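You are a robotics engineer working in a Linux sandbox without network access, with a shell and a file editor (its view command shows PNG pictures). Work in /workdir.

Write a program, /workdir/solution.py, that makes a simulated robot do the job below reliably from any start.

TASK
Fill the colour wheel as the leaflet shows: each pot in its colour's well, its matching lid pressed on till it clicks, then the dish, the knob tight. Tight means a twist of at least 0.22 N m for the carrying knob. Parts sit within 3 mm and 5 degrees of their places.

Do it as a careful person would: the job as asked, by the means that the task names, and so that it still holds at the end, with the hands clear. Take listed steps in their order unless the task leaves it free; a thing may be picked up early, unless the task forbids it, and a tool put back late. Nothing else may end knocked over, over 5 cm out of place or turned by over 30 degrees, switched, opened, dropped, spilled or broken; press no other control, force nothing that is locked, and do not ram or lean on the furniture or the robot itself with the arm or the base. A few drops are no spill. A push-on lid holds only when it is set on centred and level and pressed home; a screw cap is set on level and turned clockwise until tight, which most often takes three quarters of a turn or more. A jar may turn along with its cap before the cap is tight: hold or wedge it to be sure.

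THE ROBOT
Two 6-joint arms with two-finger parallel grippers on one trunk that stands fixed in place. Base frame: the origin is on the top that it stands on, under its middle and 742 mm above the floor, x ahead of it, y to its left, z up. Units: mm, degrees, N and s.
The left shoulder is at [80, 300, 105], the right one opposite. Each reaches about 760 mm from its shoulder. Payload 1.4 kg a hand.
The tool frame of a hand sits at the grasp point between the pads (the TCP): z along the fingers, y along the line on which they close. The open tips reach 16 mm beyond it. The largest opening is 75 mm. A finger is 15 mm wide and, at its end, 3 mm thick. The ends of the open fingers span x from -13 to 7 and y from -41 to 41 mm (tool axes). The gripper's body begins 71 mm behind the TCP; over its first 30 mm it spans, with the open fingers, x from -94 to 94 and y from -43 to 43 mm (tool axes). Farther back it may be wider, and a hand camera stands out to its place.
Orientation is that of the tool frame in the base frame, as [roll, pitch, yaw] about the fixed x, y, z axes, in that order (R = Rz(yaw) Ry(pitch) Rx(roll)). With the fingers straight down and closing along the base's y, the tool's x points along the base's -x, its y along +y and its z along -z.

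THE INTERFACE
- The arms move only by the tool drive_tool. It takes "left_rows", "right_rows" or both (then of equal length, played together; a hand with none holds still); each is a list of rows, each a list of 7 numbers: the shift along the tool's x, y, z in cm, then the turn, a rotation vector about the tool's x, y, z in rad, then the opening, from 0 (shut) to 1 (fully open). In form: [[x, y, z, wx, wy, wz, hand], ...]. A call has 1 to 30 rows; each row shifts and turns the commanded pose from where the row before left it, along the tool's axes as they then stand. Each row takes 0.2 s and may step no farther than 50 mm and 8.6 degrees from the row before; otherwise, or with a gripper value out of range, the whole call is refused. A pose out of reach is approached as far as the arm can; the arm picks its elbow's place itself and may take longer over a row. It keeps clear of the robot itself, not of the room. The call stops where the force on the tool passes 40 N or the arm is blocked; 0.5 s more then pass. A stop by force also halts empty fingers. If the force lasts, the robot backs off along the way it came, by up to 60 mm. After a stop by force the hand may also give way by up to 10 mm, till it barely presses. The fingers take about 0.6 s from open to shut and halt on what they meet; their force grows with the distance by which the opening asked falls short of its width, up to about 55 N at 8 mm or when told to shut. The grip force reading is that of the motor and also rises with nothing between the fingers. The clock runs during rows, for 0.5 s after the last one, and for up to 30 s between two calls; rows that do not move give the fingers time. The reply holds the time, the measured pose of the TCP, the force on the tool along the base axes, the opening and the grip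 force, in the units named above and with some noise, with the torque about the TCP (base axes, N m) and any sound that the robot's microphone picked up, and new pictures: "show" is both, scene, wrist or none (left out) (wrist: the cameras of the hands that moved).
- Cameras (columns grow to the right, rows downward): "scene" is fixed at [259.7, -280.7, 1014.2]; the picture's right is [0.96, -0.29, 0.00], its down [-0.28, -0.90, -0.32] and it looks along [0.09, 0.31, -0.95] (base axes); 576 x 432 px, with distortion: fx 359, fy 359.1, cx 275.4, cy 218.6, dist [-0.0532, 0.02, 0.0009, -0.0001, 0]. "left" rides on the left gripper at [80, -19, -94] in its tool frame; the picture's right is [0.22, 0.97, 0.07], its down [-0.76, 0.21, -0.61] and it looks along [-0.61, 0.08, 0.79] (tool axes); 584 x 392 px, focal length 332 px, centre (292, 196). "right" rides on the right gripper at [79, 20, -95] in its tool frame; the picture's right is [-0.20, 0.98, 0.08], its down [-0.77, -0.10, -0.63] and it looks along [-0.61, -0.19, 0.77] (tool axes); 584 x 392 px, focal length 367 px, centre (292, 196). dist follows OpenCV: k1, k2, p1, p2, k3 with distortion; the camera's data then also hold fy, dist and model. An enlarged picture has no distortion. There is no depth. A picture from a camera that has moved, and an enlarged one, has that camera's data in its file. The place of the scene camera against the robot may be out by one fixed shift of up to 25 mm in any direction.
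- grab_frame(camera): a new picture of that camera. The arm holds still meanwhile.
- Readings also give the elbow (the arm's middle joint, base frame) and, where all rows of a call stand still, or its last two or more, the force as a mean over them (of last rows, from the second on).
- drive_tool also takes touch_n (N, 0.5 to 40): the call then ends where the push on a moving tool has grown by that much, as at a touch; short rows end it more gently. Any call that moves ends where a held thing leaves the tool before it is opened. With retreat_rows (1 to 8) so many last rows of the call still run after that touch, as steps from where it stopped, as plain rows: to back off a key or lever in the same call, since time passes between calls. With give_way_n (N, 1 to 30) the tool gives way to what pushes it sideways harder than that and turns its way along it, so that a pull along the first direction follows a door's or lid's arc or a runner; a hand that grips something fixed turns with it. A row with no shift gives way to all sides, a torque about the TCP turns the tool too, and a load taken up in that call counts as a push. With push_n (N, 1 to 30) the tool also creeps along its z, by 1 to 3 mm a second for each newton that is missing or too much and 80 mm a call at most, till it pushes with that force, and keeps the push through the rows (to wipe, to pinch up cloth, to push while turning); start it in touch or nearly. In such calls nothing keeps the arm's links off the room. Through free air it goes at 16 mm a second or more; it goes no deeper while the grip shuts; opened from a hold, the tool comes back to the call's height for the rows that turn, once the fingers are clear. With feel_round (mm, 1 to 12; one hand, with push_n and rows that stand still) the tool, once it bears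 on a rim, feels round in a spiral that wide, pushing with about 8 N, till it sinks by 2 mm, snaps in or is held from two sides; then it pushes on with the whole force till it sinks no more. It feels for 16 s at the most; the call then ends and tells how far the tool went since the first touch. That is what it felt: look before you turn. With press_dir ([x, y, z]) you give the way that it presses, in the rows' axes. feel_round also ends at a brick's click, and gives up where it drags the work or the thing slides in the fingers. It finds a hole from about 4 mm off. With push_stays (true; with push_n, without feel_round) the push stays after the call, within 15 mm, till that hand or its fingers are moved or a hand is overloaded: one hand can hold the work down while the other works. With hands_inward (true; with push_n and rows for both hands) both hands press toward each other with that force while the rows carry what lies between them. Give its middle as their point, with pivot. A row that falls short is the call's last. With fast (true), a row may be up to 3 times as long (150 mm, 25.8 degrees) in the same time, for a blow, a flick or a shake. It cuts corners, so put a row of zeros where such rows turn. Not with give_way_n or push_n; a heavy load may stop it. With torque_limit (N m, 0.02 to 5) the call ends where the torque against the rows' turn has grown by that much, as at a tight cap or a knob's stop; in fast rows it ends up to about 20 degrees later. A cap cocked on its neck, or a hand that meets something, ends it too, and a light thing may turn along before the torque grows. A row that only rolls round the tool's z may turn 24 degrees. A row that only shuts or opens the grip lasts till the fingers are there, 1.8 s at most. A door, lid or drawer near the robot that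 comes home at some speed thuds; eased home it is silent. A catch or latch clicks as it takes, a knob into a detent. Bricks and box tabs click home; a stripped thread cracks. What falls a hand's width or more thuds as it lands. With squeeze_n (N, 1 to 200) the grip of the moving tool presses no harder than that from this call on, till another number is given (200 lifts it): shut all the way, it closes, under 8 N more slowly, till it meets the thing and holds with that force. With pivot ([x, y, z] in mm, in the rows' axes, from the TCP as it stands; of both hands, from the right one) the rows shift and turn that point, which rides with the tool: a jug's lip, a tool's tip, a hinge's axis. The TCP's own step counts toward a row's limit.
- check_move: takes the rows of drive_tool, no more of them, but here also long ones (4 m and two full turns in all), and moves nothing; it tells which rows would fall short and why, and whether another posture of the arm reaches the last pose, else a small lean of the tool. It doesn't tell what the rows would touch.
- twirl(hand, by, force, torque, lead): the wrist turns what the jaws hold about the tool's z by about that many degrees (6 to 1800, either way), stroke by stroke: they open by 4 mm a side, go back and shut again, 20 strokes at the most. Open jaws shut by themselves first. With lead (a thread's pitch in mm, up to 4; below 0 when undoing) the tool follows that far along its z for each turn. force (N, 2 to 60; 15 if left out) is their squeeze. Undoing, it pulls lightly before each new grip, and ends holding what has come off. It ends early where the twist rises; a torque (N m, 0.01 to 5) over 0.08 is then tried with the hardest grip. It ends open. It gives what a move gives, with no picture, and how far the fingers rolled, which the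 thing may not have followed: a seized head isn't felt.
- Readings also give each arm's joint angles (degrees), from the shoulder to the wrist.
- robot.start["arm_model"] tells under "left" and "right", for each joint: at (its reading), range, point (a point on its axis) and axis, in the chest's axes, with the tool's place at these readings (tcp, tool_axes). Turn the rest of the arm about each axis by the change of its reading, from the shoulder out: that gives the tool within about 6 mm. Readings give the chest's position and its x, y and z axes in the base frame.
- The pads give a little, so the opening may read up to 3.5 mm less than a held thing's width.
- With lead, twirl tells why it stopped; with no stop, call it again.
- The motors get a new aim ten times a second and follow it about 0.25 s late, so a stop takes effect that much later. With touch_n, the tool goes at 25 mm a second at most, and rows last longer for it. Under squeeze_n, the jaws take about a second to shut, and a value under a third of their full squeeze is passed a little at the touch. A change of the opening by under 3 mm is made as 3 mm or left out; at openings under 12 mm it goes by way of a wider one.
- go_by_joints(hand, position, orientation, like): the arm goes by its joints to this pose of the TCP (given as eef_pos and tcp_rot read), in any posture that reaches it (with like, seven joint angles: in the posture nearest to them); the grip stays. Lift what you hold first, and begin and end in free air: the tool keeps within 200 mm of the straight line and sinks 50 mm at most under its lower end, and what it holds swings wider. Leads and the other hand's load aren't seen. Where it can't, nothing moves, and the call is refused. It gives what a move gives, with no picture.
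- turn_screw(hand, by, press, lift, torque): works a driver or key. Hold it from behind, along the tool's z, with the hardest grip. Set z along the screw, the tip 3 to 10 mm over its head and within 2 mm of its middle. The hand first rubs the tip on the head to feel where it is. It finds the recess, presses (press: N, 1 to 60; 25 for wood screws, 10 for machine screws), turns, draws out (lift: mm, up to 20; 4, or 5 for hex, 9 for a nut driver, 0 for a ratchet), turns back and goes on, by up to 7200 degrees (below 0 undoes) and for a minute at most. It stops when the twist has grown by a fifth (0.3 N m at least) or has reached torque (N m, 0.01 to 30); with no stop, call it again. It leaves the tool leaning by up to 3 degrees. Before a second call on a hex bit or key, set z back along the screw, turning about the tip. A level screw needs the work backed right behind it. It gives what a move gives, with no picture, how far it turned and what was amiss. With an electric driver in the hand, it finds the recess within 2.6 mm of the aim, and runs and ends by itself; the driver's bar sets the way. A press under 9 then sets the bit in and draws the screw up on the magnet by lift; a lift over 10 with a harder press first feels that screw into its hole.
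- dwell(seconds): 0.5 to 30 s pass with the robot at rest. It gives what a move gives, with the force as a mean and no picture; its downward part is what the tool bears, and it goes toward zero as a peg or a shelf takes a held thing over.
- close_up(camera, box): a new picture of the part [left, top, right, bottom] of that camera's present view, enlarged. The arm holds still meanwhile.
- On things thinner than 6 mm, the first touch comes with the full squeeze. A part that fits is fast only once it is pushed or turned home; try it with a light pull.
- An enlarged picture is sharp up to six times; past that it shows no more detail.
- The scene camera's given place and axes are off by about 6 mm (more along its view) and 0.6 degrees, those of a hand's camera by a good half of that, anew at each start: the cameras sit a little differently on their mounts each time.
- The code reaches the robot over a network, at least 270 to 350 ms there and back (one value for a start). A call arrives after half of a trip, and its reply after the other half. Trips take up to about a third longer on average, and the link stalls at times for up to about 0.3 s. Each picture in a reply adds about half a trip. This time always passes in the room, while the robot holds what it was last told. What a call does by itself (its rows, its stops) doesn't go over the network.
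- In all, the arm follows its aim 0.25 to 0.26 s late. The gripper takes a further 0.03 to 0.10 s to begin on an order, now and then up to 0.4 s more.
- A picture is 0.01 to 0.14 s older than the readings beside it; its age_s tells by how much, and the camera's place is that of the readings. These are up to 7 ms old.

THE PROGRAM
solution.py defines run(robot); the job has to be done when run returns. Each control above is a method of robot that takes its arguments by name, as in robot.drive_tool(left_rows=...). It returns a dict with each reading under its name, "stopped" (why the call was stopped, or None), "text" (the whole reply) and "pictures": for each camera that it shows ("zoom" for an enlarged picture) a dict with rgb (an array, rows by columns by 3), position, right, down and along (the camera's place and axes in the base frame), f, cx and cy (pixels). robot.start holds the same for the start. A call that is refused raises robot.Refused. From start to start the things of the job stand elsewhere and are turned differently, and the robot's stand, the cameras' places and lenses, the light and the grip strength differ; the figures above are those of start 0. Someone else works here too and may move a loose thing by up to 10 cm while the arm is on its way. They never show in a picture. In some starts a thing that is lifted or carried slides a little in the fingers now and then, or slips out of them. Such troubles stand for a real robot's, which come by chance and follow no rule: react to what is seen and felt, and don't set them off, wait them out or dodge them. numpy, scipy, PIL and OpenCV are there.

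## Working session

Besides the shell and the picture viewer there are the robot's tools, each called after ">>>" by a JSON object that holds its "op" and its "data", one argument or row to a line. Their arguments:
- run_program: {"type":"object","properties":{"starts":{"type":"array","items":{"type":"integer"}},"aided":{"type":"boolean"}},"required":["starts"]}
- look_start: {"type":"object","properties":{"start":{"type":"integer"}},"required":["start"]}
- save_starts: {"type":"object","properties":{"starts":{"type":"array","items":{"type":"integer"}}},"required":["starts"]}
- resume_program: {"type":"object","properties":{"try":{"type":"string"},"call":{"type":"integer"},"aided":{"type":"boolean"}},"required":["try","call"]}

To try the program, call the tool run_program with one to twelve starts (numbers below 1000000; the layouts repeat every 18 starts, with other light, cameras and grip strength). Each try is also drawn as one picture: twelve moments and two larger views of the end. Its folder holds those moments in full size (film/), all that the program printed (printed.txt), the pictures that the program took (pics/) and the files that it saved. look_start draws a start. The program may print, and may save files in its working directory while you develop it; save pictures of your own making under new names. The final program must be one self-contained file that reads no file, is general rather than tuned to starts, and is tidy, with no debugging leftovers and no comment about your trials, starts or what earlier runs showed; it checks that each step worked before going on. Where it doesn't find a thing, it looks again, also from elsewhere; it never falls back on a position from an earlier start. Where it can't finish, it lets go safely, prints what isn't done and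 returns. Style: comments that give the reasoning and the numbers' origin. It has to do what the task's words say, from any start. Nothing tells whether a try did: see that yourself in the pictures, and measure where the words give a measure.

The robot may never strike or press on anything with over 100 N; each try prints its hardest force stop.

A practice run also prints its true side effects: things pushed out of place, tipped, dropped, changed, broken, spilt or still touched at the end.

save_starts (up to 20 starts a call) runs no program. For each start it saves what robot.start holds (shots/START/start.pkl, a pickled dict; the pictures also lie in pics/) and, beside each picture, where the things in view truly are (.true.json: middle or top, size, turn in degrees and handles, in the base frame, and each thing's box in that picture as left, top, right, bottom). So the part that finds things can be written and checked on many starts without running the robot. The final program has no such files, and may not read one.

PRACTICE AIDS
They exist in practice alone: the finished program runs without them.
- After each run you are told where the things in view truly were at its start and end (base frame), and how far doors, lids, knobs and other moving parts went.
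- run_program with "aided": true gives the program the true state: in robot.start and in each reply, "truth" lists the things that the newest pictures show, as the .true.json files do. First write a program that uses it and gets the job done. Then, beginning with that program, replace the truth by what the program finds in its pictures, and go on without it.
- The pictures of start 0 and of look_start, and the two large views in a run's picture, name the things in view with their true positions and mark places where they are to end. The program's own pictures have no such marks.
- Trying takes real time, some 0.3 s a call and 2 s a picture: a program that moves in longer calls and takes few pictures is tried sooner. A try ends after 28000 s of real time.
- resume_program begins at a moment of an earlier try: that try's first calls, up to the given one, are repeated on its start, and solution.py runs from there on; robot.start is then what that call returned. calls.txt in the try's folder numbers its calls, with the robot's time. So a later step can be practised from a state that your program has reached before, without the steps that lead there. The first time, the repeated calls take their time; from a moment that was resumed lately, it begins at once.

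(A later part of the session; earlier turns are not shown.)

```bash
cd /workdir && wc -l src/*.py && cat build.sh
```

```text
  150 src/a_geometry.py
  177 src/b_vision.py
  195 src/c_things.py
  243 src/d_arm.py
   53 src/dev.py
  293 src/e_scene.py
  187 src/f_plan.py
  155 src/g_survey.py
  277 src/h_skills.py
  100 src/i_job.py
   84 src/kin0.py
 1914 total
#!/bin/bash
cd /workdir; cat src/[a-z]_*.py src/dev.py > solution.py; python3 -m py_compile solution.py
```

```bash
cd /workdir && cat src/a_geometry.py src/d_arm.py
```

```text
import copy

import cv2
import numpy as np
from scipy.ndimage import gaussian_filter1d, maximum_filter1d, minimum_filter1d
from scipy.optimize import least_squares, linear_sum_assignment
from scipy.spatial.transform import Rotation

# ---------------------------------------------------------------------------
# Geometry. Lengths are in mm, angles in degrees, poses are 4 x 4 matrices.
# ---------------------------------------------------------------------------

X, Y, Z = np.eye(3)


class Trouble(Exception):
    """A step did not work; the caller may look again and have another go."""


def norm(v):
    return np.linalg.norm(v, axis=-1)


def unit(v):
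    return v / np.maximum(norm(v), 1e-9)[..., None]


def turn(axis, degrees=1.0):
    """Pose(s) turned about an axis, whose length multiplies the angle(s)."""
    vectors = np.radians(np.asarray(degrees, float))[..., None] * axis
    T = np.zeros(vectors.shape[:-1] + (4, 4))
    T[..., :3, :3] = Rotation.from_rotvec(vectors.reshape(-1, 3)).as_matrix().reshape(vectors.shape + (3,))
    T[..., 3, 3] = 1
    return T


def shift(v):
    v = np.asarray(v, float)
    T = np.tile(np.eye(4), v.shape[:-1] + (1, 1))
    T[..., :3, 3] = v
    return T


def inv(T):
    return np.linalg.inv(T)


def apply(T, points):
    """Points carried by one pose, or a list of points by each of many poses."""
    origin = T[:3, 3] if T.ndim == 2 else T[..., None, :3, 3]
    return np.asarray(points, float) @ np.swapaxes(T[..., :3, :3], -1, -2) + origin


def turn_vector(T):
    return Rotation.from_matrix(T[:3, :3]).as_rotvec(degrees=True)


def nudge(T, step):
    """T shifted by step[:3] and turned about its own origin by step[3:], in the outer axes."""
    moved = turn(step[3:]) @ T
    moved[:3, 3] = T[:3, 3] + step[:3]
    return moved


def gap(A, B):
    """The step that nudges A onto B."""
    return np.r_[B[:3, 3] - A[:3, 3], turn_vector(B @ inv(A))]


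def angle(a, b):
    return np.degrees(np.arccos(np.clip((unit(a) * unit(b)).sum(-1), -1, 1)))


def heading(v):
    return np.degrees(np.arctan2(v[..., 1], v[..., 0]))


def spoke(degrees):
    """Level unit vector(s) at these headings."""
    t = np.radians(degrees)
    return np.stack([np.cos(t), np.sin(t), 0 * t], -1)


def level(pose):
    """The same place and heading, flat at height 0."""
    return shift(pose[:3, 3] * [1, 1, 0]) @ turn(Z, heading(pose[:3, 0]))


def swung(pose, centre, degrees):
    """Pose(s) turned about an upright axis."""
    return shift(centre) @ turn(Z, degrees) @ shift(-centre) @ pose


def standing(origin, axis=Z):
    """The pose of a round thing with this axis."""
    return shift(origin) @ turn(unit(np.cross(Z, axis) + 1e-7 * X), angle(Z, axis))


# ---------------------------------------------------------------------------
# Kinematics. The link lengths are those of robot.start["arm_model"]. A posture is
# (swing, shoulder, elbow, wrist pitch, wrist side, roll).
# ---------------------------------------------------------------------------

SHOULDER = np.array([20.0, 0, 105])
UPPER_ARM = 264.0
FOREARM = np.array([245.0, 0, 60])
WRIST = 74.0
HAND = np.array([44.0, 0, 166.3])
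DOWN = turn(Y, 180)
# The joints' ranges less 3 degrees; the elbow stays off its stretched position at 14 degrees.
JOINT_LOW = np.array([-140, -80, 26, -85, -80, -115])
JOINT_HIGH = np.array([140, 112, 170, 85, 80, 115])


def links(q):
    """Poses of shoulder, elbow, wrist, hand root and TCP against the arm's foot."""
    swing, lift, bend, pitch, side, roll = np.moveaxis(np.asarray(q, float), -1, 0)
    shoulder = turn(Z, swing) @ shift(SHOULDER) @ turn(Y, lift)
    elbow = shoulder @ shift(UPPER_ARM * Z) @ turn(Y, bend - 90)
    wrist = elbow @ shift(FOREARM) @ turn(Y, pitch - 90)
    root = wrist @ shift(-WRIST * Z) @ turn(X, side) @ turn(Z, roll) @ DOWN
    return shoulder, elbow, wrist, root, root @ shift(HAND)


def forward(q):
    return links(q)[-1]


def backward(T):
    """Posture(s) for TCP pose(s); a pose too far away comes out with the elbow stretched."""
    root = T[..., :3, 3] - T[..., :3, :3] @ HAND
    swing = heading(root)
    M = turn(Z, -swing) @ T @ DOWN
    lean = np.arctan2(M[..., 0, 2], M[..., 2, 2])
    side = -np.arcsin(np.clip(M[..., 1, 2], -1, 1))
    roll = np.arctan2(M[..., 1, 0], M[..., 1, 1])
    out = norm(root[..., :2]) - SHOULDER[0] + WRIST * np.sin(lean)
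    up = root[..., 2] - SHOULDER[2] + WRIST * np.cos(lean)
    fore = norm(FOREARM)
    fold = np.arccos(np.clip((out**2 + up**2 - UPPER_ARM**2 - fore**2) / (2 * UPPER_ARM * fore), -1, 1))
    lift = np.arctan2(out, up) - np.arctan2(fore * np.sin(fold), UPPER_ARM + fore * np.cos(fold))
    bend = fold + np.arctan2(FOREARM[2], FOREARM[0])
    rest = np.degrees([lift, bend, lean + np.pi - lift - bend, side, roll])
    return np.stack([swing, *rest], -1)


def leeway(q):
    """Degrees to the nearest joint limit; below 0 the posture is out of reach."""
    return np.minimum(q - JOINT_LOW, JOINT_HIGH - q).min(-1)

# ---------------------------------------------------------------------------
# An arm. Its readings are degrees and millimetres out, so it carries its own corrections,
# which Scene.calibrate finds from pictures of the wheel.
# ---------------------------------------------------------------------------

WIDEST = 75.0
# Friction holds each joint this many degrees behind its command.
STICTION = np.array([0.07, 0.18, 0.15, 0.5, 0.5, 0.55])
# Measured by pressing on the table: 450 N m / rad at the big joints, 11 at the wrist; here in N mm / degree^2.
STIFFNESS = np.array([137, 137, 137, 3.5, 3.5, 3.5])
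# Raised over its own foot, out of the other arm's way.
PARKED = np.array([0.0, -10, 50, 80, 0, 0])
# A finger is a wedge with its front edge at x = 7. Traced in the hand cameras' pictures,
# from the tip up: (z, x of the back edge, thickness).
FINGER = np.array([(16, -4.3, 2.7), (11, -9.7, 3.4), (0, -17.9, 4.9), (-12, -26.9, 7), (-24, -45, 12), (-35, -62, 16.7), (-48, -92, 26)])
PADDING = 0.65  # the pads stand this far proud of the fingers
# The point of the pads that goes on a thing's axis: 4.5 short of the tip, mid-wedge.
PAD = np.array([0, 0, 11.5])


def finger_corners(width):
    """The corners of both fingers and of the rail that carries them, in the tool frame."""
    corners = np.array([(x, width / 2 + PADDING + y, z) for z, back, thick in FINGER for x in (back, 7) for y in (0, thick)])
    rail = np.array([(x, y, z) for x in (-92, 9) for y in (-66, 66) for z in (-80, -50)])
    return corners, corners * [1, -1, 1], rail


def open_fingers(eye):
    """The open fingers' silhouette: down the back edge, over the tip and up the outer edge."""
    knots = np.array([(back, 0, z) for z, back, _ in FINGER[3::-1]] + [(6, 0, 16), (6, 2.7, 16)]
                     + [(7, thick, z) for z, _, thick in FINGER[2:6]]) + (WIDEST / 2 + PADDING) * Y
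    inwards = [Y] * 4 + [-Z] + [-Y] * 4
    return np.concatenate([edges(np.linspace(a, b, 6)[1:-1] * mirror, unit(b - a) * mirror, inward * mirror, -WHITE)
                           for a, b, inward in zip(knots, knots[1:], inwards) for mirror in (1, 1 - 2 * Y)])


def hand_balls(width, camera):
    """Balls (x, y, z, radius) that fill the hand. Those far from the tips have 4 mm to spare."""
    balls = [(x, side * (width / 2 + PADDING + thick / 2), z - 1.5, thick / 2)
             for (z, back, thick), count in zip(FINGER, (2, 3, 4, 4, 4, 4, 5))
             for x in np.linspace(back + thick / 2, 7 - thick / 2, count) for side in (-1, 1)]
    balls += [(x, y, -69, 21) for x in (-80, -55, -30, -5) for y in (-31, 0, 31)]
    balls += [(-44, 0, -110, 38), (-44, 0, -166, 52), (-78, 0, -94, 24)]
    housing = apply(camera, -12 * Z)
    balls += [(*housing, 24), (45, housing[1], -113, 16), (15, housing[1], -116, 16)]
    return np.array(balls)


def camera_pose(picture):
    pose = shift(picture["position"])
    pose[:3, :3] = Rotation.from_matrix(np.c_[picture["right"], picture["down"], picture["along"]]).as_matrix()
    return pose


def paced(path):
    """Rows along a path of postures, slow at both ends and well within 50 mm and 8.6 degrees each."""
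    poses = forward(path)
    steps = inv(poses[:-1]) @ poses[1:]
    turns = np.degrees(Rotation.from_matrix(steps[:, :3, :3]).magnitude())
    sizes = np.max([norm(steps[:, :3, 3]) / 24, turns / 4.5, abs(np.diff(path, axis=0)).max(1) / 5], 0)
    gone = np.r_[0, np.cumsum(sizes + 1e-6)]
    wanted = gone[-1] * np.sin(np.linspace(0, np.pi / 2, int(gone[-1]) + 3)[1:]) ** 2
    return np.stack([np.interp(wanted, gone, joint) for joint in path.T], -1)


class Arm:
    def __init__(self, robot, side):
        self.robot, self.side = robot, side
        self.mount = shift([*robot.start["arm_model"][side]["point"][0][:2], 0])
        self.foot = self.mount
        self.offsets = np.zeros(6)
        self.lag = np.zeros(6)
        self.balance = np.ones(3)
        self.opening = WIDEST
        self.station = PARKED  # where it stays while the other arm moves
        self.load = self.hold = None  # the held thing and its pose in the tool frame
        self.clicks = 0  # how many it has heard
        self.read(robot.start)
        self.camera = self.bracket = inv(self.tool) @ camera_pose(robot.start["pictures"][side])

    def read(self, reply):
        pose = shift(reply[self.side + "_eef_pos"])
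        pose[:3, :3] = Rotation.from_euler("xyz", reply[self.side + "_tcp_rot"], degrees=True).as_matrix()
        self.q = backward(inv(self.mount) @ pose)
        self.width = reply[self.side + "_width"]
        self.pictures = dict(reply["pictures"])
        self.force = np.array(reply.get(self.side + "_mean force", reply[self.side + "_ft_force"]))
        self.twist = reply[self.side + "_torque"][2]
        return reply

    def pose(self, q):
        return self.foot @ forward(q + self.offsets)

    def posture(self, pose):
        return backward(inv(self.foot) @ pose) - self.offsets

    @property
    def tool(self):
        return self.pose(self.q)

    @property
    def held(self):
        return self.tool @ self.hold

    def balls(self, q, width, laden):
        """Centres and radii of balls that fill the hand, the forearm and, if laden, the load."""
        _, elbow, wrist, _, tool = (self.foot @ link for link in links(q + self.offsets))
        hand = hand_balls(width, self.camera)
        if laden and self.load:
            hand = np.r_[hand, np.pad(np.concatenate(self.load.bodies(self.hold))[::3], ((0, 0), (0, 1)))]
        forearm = [elbow[..., None, :3, 3] * (1 - k) + wrist[..., None, :3, 3] * k for k in (0, 0.35, 0.7, 1)]
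        return np.concatenate([apply(tool, hand[:, :3]), *forearm], -2), np.r_[hand[:, 3], [45] * 4]

    def stump(self):
        """Its foot plate and first joints, as cylinders (pose, radius, low, high)."""
        plate = [(self.foot @ shift(y * Y), 45, 0, 22) for y in (-70, -25, 25, 70)]
        return plate + [(self.foot, 52, 0, 140)]

    def limbs(self, q):
        """The rest of the arm in this posture, as cylinders."""
        shoulder, elbow, wrist, _, tool = (self.foot @ link for link in links(q + self.offsets))
        forearm = standing(elbow[:3, 3], wrist[:3, 3] - elbow[:3, 3])
        return [(shoulder, 42, 0, 305), (forearm, 45, 0, 295), (tool, 105, -230, -45), (tool, 60, -45, 16)]

    def view(self, picture, past_fingers=True):
        view = View(picture, self.tool @ self.camera, self.balance)
        if past_fingers:
            view = view.behind([apply(self.tool, corners) for corners in finger_corners(self.width)], 5)
            view = view.behind(self.load.bodies(self.held) if self.load else [])
        view.arm, view.q = self, self.q
        return view

    def picture(self):
        """The picture that came with the last move, or else a new one."""
        if self.side not in self.pictures:
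            self.play([self.q], show="wrist")
        return self.pictures.pop(self.side)

    def look(self):
        return self.view(self.picture())

    def find_fingers(self, views):
        """Corrects the camera's seat by the open fingers, which alone are dark in all these views."""
        view = copy.copy(views[0])
        brightest = np.max([view.rgb for view in views], (0, 3))
        view.rgb = np.dstack([np.minimum(brightest, 130)] * 3)
        view.pose, view.clear = self.bracket, np.ones_like(view.clear)
        seat, met, seen = fit(open_fingers, [view], np.eye(4), [8] * 3 + [0.3] * 3, 12)
        note("fingers", self.side, seat[:3, 3], met, seen)
        if met > 0.7 * seen:
            self.camera = self.bracket = inv(seat) @ self.bracket

    def send(self, aims, **options):
        """Takes the commanded posture from the first of these through the others, one a row."""
        poses = forward(aims)
        rows = [np.r_[step[:3, 3] / 10, np.radians(turn_vector(step)), self.opening / WIDEST].tolist()
                for step in inv(poses[:-1]) @ poses[1:]]
        for first in range(0, len(rows), 30):
            reply = self.read(self.robot.drive_tool(**{self.side + "_rows": rows[first:first + 30]}, **options))
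            tell(reply)
            self.clicks += "snap" in reply["text"]
            if self.load and self.width < self.load.width - 10:
                lost, self.load = self.load, None
                lost.last_seen = self.tool[:3, 3]
                raise Trouble(f"the {lost.name} slipped out")
            if reply["stopped"]:
                break
        return reply

    def play(self, postures, **options):
        """Drives through these postures. Gives the last reply."""
        aims, before = [self.q + self.lag], self.q
        for q in postures:
            # Leading each joint by its friction makes a long move end within about 2 mm.
            self.lag = np.clip(self.lag + 0.1 * (q - before), -STICTION, STICTION)
            aims.append(q + self.lag)
            before = q
        return self.send(aims, **options)

    def line(self, *poses, pace=8.0, rest=0, **options):
        """Goes straight through these poses, by pace mm a row, and rests for some rows."""
        path = []
        for start, end in zip((self.tool, *poses), poses):
            step = gap(start, end)
            count = int(max(norm(step[:3]) / pace, norm(step[3:]) / 4)) + 1
            path += [nudge(start, step * (k + 1) / count) for k in range(count)]
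        postures = self.posture(np.array(path + path[-1:] * rest))
        if leeway(postures).min() < min(-2.5, leeway(self.q) - 0.5):
            raise Trouble("a pose is out of reach")
        return self.play(postures, **options)

    def shift_by(self, *steps, pace=2.0, **options):
        """Fine steps of the TCP or the load, by the three big joints alone, since the wrist sticks most."""
        tip = self.hold if self.load else np.eye(4)
        postures, aim = [self.q], (self.tool @ tip)[:3, 3]
        for step in steps:
            count = int(norm(step) / pace) + 1
            for _ in range(count):
                aim = aim + step / count
                here, *beside = (self.pose(postures[-1] + 0.1 * np.eye(4, 6, -1)) @ tip)[:, :3, 3]
                slopes = 10 * (beside - here)
                turns = np.linalg.solve(slopes @ slopes.T + 0.05 * np.eye(3), slopes @ (aim - here))
                postures.append(postures[-1] + np.r_[turns, 0, 0, 0])
        return self.play(postures[1:] + postures[-1:], **options)

    def settle(self, point, within):
        for _ in range(4):
            if norm(point - self.tool[:3, 3]) > within:
                self.shift_by(0.85 * (point - self.tool[:3, 3]))

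    def fingers(self, opening, **options):
        self.opening = min(opening, WIDEST)
        return self.play([self.q] * 2, **options)

    def bear_down(self, force):
        """Presses down harder and harder until something clicks, then eases off.

        Left alone, the soft wrist would send up to half of the push sideways, so each joint
        is led by as much as it gives under a push that is plumb.
        """
        start = aim = self.q + self.lag
        rest, clicks = self.force, self.clicks
        for share in (0.3, 0.55, 0.75, 0.9, 1, 1, 1):
            slopes = 10 * (apply(self.pose(self.q + 0.1 * np.eye(6)), [PAD])[:, 0] - apply(self.tool, PAD))
            step = slopes @ np.clip(self.force - rest - share * force * Z, -10, 10) / STIFFNESS
            if self.send(aim + np.minimum(np.arange(6) / 3, 1)[:, None] * step)["stopped"]:
                return  # after a stop the robot has eased off by itself
            aim = aim + step
            note("   bear", self.force - rest, aim - self.q, gap(self.pose(start), self.tool))
            if self.clicks > clicks:
                break
        self.send(np.linspace(aim, start, 8))
        note("   eased", self.force - rest, gap(self.pose(start), self.tool))

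    def press(self, force, rows, then=(), **options):
        """Creeps straight down (up, for a force below 0) until it pushes that hard; then goes on through some poses.

        In free air that takes a row for each 3 mm.
        """
        way = (-np.sign(force) * self.tool[2, :3]).tolist()
        return self.play([self.q] * rows + [self.posture(pose) for pose in then], push_n=abs(force), press_dir=way, **options)
```

```bash
cd /workdir && cat src/f_plan.py src/g_survey.py
```

```text
# ---------------------------------------------------------------------------
# Planning: how to get somewhere, how to hold a thing and where to look from.
# ---------------------------------------------------------------------------

HOVER = 40.0  # from this far above a grasp the fingertips clear a pot by about 20
# How the fingers may slant against a thing's axis. Beyond -34 and 56 from the upright, the
# gripper's body or the camera comes down to the mat; the rest are for things that lie.
PITCHES = np.array([-90, -78, -64, -48, -34, -22, -10, 0, 10, 18, 26, 34, 42, 50, 56, 68, 80, 90, 102, 116, 132])


def shortfall(value, wanted, usual):
    """A cost that is 1 where a value falls short by the usual amount."""
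    return (np.maximum(wanted - value, 0) / usual) ** 2


def raised(tool, rise):
    """Tool pose(s) drawn back upward, square to the line on which the fingers close."""
    closing = tool[..., :3, 1]
    return shift(rise * unit(Z - closing[..., 2:] * closing)) @ tool


def route(scene, arm, goal):
    """Postures to a goal: all joints turn evenly, and the shoulder lifts the hand over what is in the way.

    A load is carried no higher than need be, so that it has not far to fall.
    """
    shares = np.r_[[0] * 20, np.linspace(0, 1, 41), [1] * 20]
    columns = np.round(40 * shares).astype(int)
    lifts = np.arange(21)
    ways = []
    for detour in (0, -12, 12, -30, 30):
        along = shares[20:-20, None, None]
        grid = arm.q + along * (goal - arm.q) + np.sin(np.pi * along) * detour * np.eye(6)[0] - 1.5 * lifts[:, None] * np.eye(6)[1]
        room = scene.room(arm, grid)
        centres, radii = arm.balls(grid, arm.width, True)
        # Below 50 mm it could meet a pot that someone has moved.
        costs = shortfall(room, 28, 4) + shortfall((centres[..., 2] - radii).min(-1), 55, 8) + 0.1 * lifts
        costs += shortfall(norm(links(grid)[3][..., :2, 3]), 110, 5)  # over its foot the swing is ill defined
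        totals = [np.where(lifts == 0, 0, np.inf)]
        for column in columns:
            totals.append(minimum_filter1d(totals[-1], 3) + costs[column])
        chosen = [0]
        for total in totals[-2:0:-1]:
            chosen.insert(0, np.where(abs(lifts - chosen[0]) <= 1, total, np.inf).argmin())
        ways.append((room[columns, chosen].min() - min(room[0, 0], room[-1, 0], 15), grid[columns, chosen]))
        if ways[-1][0] > -2:
            break
    spare, path = max(ways, key=lambda way: way[0])
    note("  route", arm.side, goal.round(), "spare", spare, len(ways)) if len(ways) > 1 else None
    if spare < -8:
        raise Trouble("there is no free way for the arm")
    return paced(path)


def travel(scene, arm, goal):
    """Takes the other arm to its station, then this one to a posture."""
    other = scene.other(arm)
    moves = [(other, other.station)] if abs(other.q - other.station).max() > 8 else []
    for mover, posture in moves + [(arm, goal)]:
        if mover.play(route(scene, mover, posture))["stopped"]:
            raise Trouble("the arm was stopped on its way")
        if abs(mover.q - posture).max() > 4:
            note("  off by", mover.q - posture)
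            mover.play(paced(np.linspace(mover.q, posture)))


def grasps(thing, lean=0.0):
    """Tool poses against a thing, one for each pitch, with the fingertips at its GRIP height."""
    pitches = np.radians(PITCHES)
    heights = thing.GRIP * thing.scale + 4.5 * abs(np.cos(pitches)) + 6 * abs(np.sin(pitches))
    return shift(heights[:, None] * Z) @ turn(X, lean) @ turn(Y, -PITCHES) @ DOWN @ shift(-PAD)


def awkwardness(scene, arm, thing, tools, width):
    """The cost of coming down to each of these tool poses; infinite where it can't be done."""
    q = arm.posture(np.array([raised(tools, rise) for rise in (0, 12, 25, HOVER)]))
    slack = leeway(q).min(0)
    likely = (slack > 0) & (angle(tools[..., :3, 2], -Z) < 66)
    room = np.zeros(slack.shape)
    if likely.any():
        room[likely] = scene.room(arm, q[:, likely], width, [thing]).min(0)
    _, _, elbow, _, side, roll = np.moveaxis(q.min(0), -1, 0)
    # With the elbow nearly stretched, the readings are up to 15 mm farther out than the calibration knows.
    cost = shortfall(room, 12, 3.5) + shortfall(slack, 8, 4) + shortfall(elbow, 63, 8) + (side / 40) ** 2 + (roll / 120) ** 2
    # Pressed from a steep angle, a thing twists in the fingers.
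    cost += ((angle(tools[..., :3, 0], Z) - 102) / 28) ** 2 + ((angle(tools[..., :3, 1], Z) - 90) / 28) ** 2
    # The wheel's post shouldn't stand between the camera and the fingers.
    sight = apply(inv(scene.wheel.pose) @ tools, np.linspace(arm.camera[:3, 3], PAD, 8)[:5])
    cost += shortfall(cylinder_distance(sight, 0, 0, Wheel.COLLAR + 10).min(-1), 45, 18)
    # Over the wheel, the camera has to look down on its face.
    cost += shortfall(sight[..., 0, 2] - sight[..., -1, 2], 30, 7) * (norm((tools - scene.wheel.pose)[..., :2, 3]) < scene.wheel.radius)
    return np.where(room > 1, cost, np.inf)


def best_headings(scene, arm, thing, pose, holds, width, period=0):
    """For each grasp, the cost and tool pose at the best heading round the thing's axis."""
    tools = pose @ turn(Z, np.arange(0, 360, period or 10)) @ holds[:, None]
    costs = awkwardness(scene, arm, thing, tools, width)
    # Among equals, stay with what the arm is already poised for.
    costs += np.minimum(abs(arm.posture(raised(tools, HOVER)) - arm.q).max(-1) / 12, 1)
    return costs.min(1), tools[np.arange(len(holds)), costs.argmin(1)]


def free_spots(scene, thing):
    """Poses on the mat, well apart and as roomy as can be, where a thing can be stood to be taken anew."""
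    far, side = scene.mat_half - thing.radius - 25
    spots = apply(scene.mat, plan_grid(np.arange(-far, far, 20), np.arange(-side, side, 20), 0)).reshape(-1, 3)
    room = np.min([norm(spots - other.pose[:3, 3]) - other.radius for other in scene.standing_about([thing])], 0)
    poses = []
    while room.max() > thing.radius + 15 and len(poses) < 10:
        poses.append(shift(spots[room.argmax()]))
        room[norm(spots - spots[room.argmax()]) < 90] = 0
    return poses


def tipped(thing, spot, tilt):
    """The poses of a thing that touches this spot with that tilt, to all sides."""
    pose = turn(Y, tilt) @ shift(-thing.height / 2 * Z)
    lowest = np.concatenate(thing.bodies(pose))[:, 2].min()
    return spot @ turn(Z, np.arange(0, 360, 45 if tilt else 360)) @ shift(-lowest * Z) @ pose


def plan_carry(scene, thing, holder=None, anew=False):
    """The next leg of a thing's way to its place: (arm, tool pose, pose of the thing there).

    The tool pose is that for taking it or, given the arm that holds it, for putting it down. Where no
    one grasp suits both ends, or with anew, the way leads over the mat, where either arm takes it anew.
    """
    wide, narrow = thing.width + 16, thing.width + 10

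    def options(pose, width, lean=0):
        rated = [best_headings(scene, arm, thing, pose, grasps(thing, lean), width) for arm in scene.arms]
        return tuple(np.concatenate(part) for part in zip(*rated))

    if not holder:
        # A thing that is taken askew rights itself between the pads, or else when it is put down.
        leans = np.array([0, -12, 12, -24, 24])
        costs, tools = map(np.array, zip(*(options(thing.pose, wide + abs(lean) / 4, lean) for lean in leans)))
        costs += (leans[:, None] / 6) ** 2
        taking, tools = costs.min(0), tools[costs.argmin(0), np.arange(costs.shape[1])]
    # For each stop and each grasp, the costs of arriving there and of leaving.
    stops, arriving = [thing.place], [options(thing.place, narrow)[0]]
    leaving = list(arriving)
    spots = free_spots(scene, thing)
    # Stops are added until the way is cheap enough. Let go at 20 degrees, a thing drops onto its foot.
    for tilt, enough in [(None, 10), (0, 20), (20, 35), (90, np.inf)]:
        for k, spot in enumerate(spots * (tilt is not None)):
            for stop in tipped(thing, spot, tilt):
                stops.append(stop)
                arriving.append(options(stop, narrow)[0])
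                leaving.append(arriving[1 + k] + 3 if tilt == 20 else arriving[-1])
        legs = (np.array(leaving)[:, None] + arriving).min(-1) + 4
        onward = np.r_[0, np.minimum(legs[1:, 0], 100)]
        onward = np.minimum(onward, (legs + onward).min(1))
        onward[0] = np.inf if anew else 0
        if holder:
            hold = inv(holder.hold)[None]
            costs, tools = zip(*(best_headings(scene, holder, thing, stop, hold, narrow, thing.PERIOD) for stop in stops))
            totals = np.array(costs) + onward[:, None]
        else:
            totals = taking + arriving + onward[:, None]
        if totals.min() < enough:
            break
    note("  plan", thing.name, "held" if holder else "", "cost", totals.min(), "direct", totals[0].min(), "stops", len(stops))
    if np.isinf(totals.min()):
        if not holder:
            thing.lose()  # it may have been misread
        raise Trouble(f"the {thing.name} is out of the hands' reach")
    stop, choice = np.unravel_index(totals.argmin(), totals.shape)
    if holder:
        return holder, tools[stop][0], stops[stop]
    return scene.arms[choice // len(PITCHES)], tools[choice], stops[stop]


def lookouts(scene, arm, points):
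    """Free postures over the mat, drawn at random, and how well each shows each point (0 to 1)."""
    postures = scene.chance.uniform([-85, -25, 60, 50, -25, -105], [85, 42, 125, 82, 25, 105], (4000, 6))
    heights = arm.pose(postures)[:, 2, 3]
    postures = postures[(heights > 125) & (heights < 270)]
    postures = postures[scene.room(arm, postures) > 40]
    cameras = arm.pose(postures) @ arm.camera
    blank = arm.view(arm.robot.start["pictures"][arm.side])
    shown = sample(cv2.erode(blank.clear, np.ones((41, 41))), blank.pixels(apply(blank.pose @ inv(cameras), points)))
    rays = cameras[:, None, :3, 3] - points
    return postures, shown * np.clip((62 - angle(rays, Z)) / 20, 0, 1) * np.clip((560 - norm(rays)) / 200, 0, 1)


# ---------------------------------------------------------------------------
# Looking round.
# ---------------------------------------------------------------------------


def first_sighting(scene, arm):
    """Swings the arm inward, its fingers 200 mm above the table, until the wheel shows."""
    inward = -np.sign(arm.mount[1, 3])
    for swing in (30, 50, 10, 70):
        arm.play(paced(np.linspace(arm.q, [inward * swing, 0, 80, 83, 0, 0])))
        view = arm.look()
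        pose = scene.sight_wheel(view, 280, range(0, 360, 5))
        if pose is not None:
            if not scene.sightings:
                scene.stand = inv(shift(pose[:3, 3]) @ turn(Z, heading(pose[:3, 0]))) @ scene.stand
            scene.add_sighting(view, pose)
            scene.calibrate()
            return view
    raise Trouble("the wheel was not found")


def study_wheel(scene, arm):
    """Views of the wheel from postures that differ as much as they can."""
    views = [first_sighting(scene, arm)]
    for _ in range(5):
        postures, shown = lookouts(scene, arm, Wheel.WELLS + Wheel.FACE * Z)
        novelty = np.min([norm((postures - view.q) * [1.5, 1.5, 1.5, 1, 1, 0.5]) for view in views], 0)
        travel(scene, arm, postures[np.argmax(novelty * (shown.mean(1) > 0.6 * shown.mean(1).max()))])
        views.append(arm.look())
        pose = scene.sight_wheel(views[-1], 80)
        if pose is not None:
            scene.add_sighting(views[-1], pose)
            scene.calibrate()
    return views


def sweep(scene, arm, points, most):
    """Yields views until all these points have shown well, most of them twice."""
    postures, shown = lookouts(scene, arm, points)
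    wanting = np.ones(len(points))
    for _ in range(most):
        gains = shown @ wanting**2
        if gains.max() < 0.012 * len(points):
            return
        travel(scene, arm, postures[gains.argmax()])
        wanting *= 1 - 0.75 * shown[gains.argmax()]
        shown[norm(postures - postures[gains.argmax()]) < 25] = 0
        yield arm.look()


def own_half(scene, arm):
    """Points on an arm's half of the mat and on the table round it."""
    far, side = scene.mat_half + 60
    points = plan_grid(np.arange(-far, far - 20, 25), np.sign(arm.mount[1, 3]) * np.arange(-25, side, 25), 10).reshape(-1, 3)
    points = apply(scene.mat, points)
    return points[norm(points - scene.wheel.pose[:3, 3]) > scene.wheel.radius]


def survey(scene):
    """Calibrates both arms, measures the mat and finds the parts."""
    for arm in scene.arms:
        arm.play(paced(np.linspace(arm.q, PARKED)))
    views = []
    for arm in scene.arms:
        own = study_wheel(scene, arm)
        for view in sweep(scene, arm, own_half(scene, arm), 7):
            own.append(view)
            pose = scene.sight_wheel(view, 20)
            if pose is not None:
                scene.add_sighting(view, pose)
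        arm.find_fingers(own)
        travel(scene, arm, PARKED)
        views += own
    error = scene.calibrate()
    note("calibrated", error, "scale", 150 * scene.wheel.scale, len(views), len(scene.sightings))
    for view in views:
        view.pose = view.arm.pose(view.q) @ view.arm.camera
    scene.learn_colours(views)
    while not scene.measure_room(views):
        if len(views) > 45:
            raise Trouble("the mat's edges were not found")
        views += [view for arm in scene.arms for view in sweep(scene, arm, own_half(scene, arm), 7)]
    scene.identify(scene.parts, views)
    snapshot("survey", scene, views)


def find_wheel(scene, view):
    """Brings the wheel's pose up to date from a view of it and of what is on it. Gives how far it had moved."""
    before = level(scene.wheel.pose)
    together = [scene.wheel] + [part for part in scene.parts if part.home]
    for extent in (0, 140):
        scene.move_wheel(scene.wheel.spot(view, before, extent, range(-30, 31, 5)) if extent else before)
        fits = [scene.measure_together(together, view, [15, 15, 4, 0.6, 0.6, 2], reach) for reach in (5, 10, 20)]
        pose, merit = max(fits, key=lambda result: result[1])
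        note("   wheel", gap(before, pose), merit)
        moved = norm((pose - before)[:2, 3])
        found = merit > (SURE if moved > 6 else 0.3)  # it takes less to show that it has stayed
        scene.move_wheel(pose if found else before)
        shot("wheel", view, [(t, t.pose) for t in together[::-1]])
        if found:
            return moved
    raise Trouble("the wheel is not where it was")


def sits(scene, thing, view):
    """Whether this view shows a thing in its place. It tells little along the line of sight."""
    known, thing.pose = thing.pose, thing.place
    pose, merit = scene.measure_together([thing], view, [2, 2, 2, 3, 3, 1], 5)
    thing.pose = known
    merit -= scene.off_colour(thing, scene.unblocked(view, thing, pose), pose)
    step = gap(thing.place, pose)
    across = norm(np.cross(step[:3], unit(pose[:3, 3] - view.eye)))
    note("  check", thing.name, step, merit, across)
    shot("check", scene.unblocked(view, thing, pose), [(thing, pose)])
    return merit > 0.35 and across < 3 and norm(step[3:5]) < 5


def inspect(scene, things):
    """Looks at the wheel from several sides. Gives those of these things that never show in their places."""
    for arm in sorted(scene.arms, key=lambda arm: -norm(arm.q - PARKED)):
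        for view in sweep(scene, arm, apply(scene.wheel.pose, Wheel.WELLS + 50 * Z), 3):
            try:
                find_wheel(scene, view)
            except Trouble:
                continue
            things = [thing for thing in things if not sits(scene, thing, view)]
            if not things:
                return things
    return things


def search(scene, thing):
    """Looks for a lost thing: first about where it was last seen, then everywhere."""
    if norm((thing.last_seen - thing.place[:3, 3])[:2]) < 50 and not inspect(scene, [thing]):
        thing.pose = thing.place
        return
    around = plan_grid(np.arange(-100, 101, 25), np.arange(-100, 101, 25), 15).reshape(-1, 3) + thing.last_seen * [1, 1, 0]
    arms = sorted(scene.arms, key=lambda arm: abs(norm(arm.foot[:3, 3] - thing.last_seen) - 330))
    views = []
    for arm, points, most in [(arms[0], around, 3)] + [(arm, own_half(scene, arm), 7) for arm in arms]:
        views += sweep(scene, arm, points, most)
        scene.identify([part for part in scene.parts if part.pose is None], views)
        snapshot("search", scene, views)
        note(" search", thing.name, len(views), None if thing.pose is None else (thing.merit, thing.pose[:3, 3], angle(thing.pose[:3, 2], Z)))
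        if thing.pose is not None:
            return
    # It may have been taken for another thing, so all are told apart anew.
    loose = [part for part in scene.parts if not part.home]
    for part in loose:
        part.lose()
    scene.identify(loose, views)
    if thing.pose is None:
        raise Trouble(f"the {thing.name} was not found")
```

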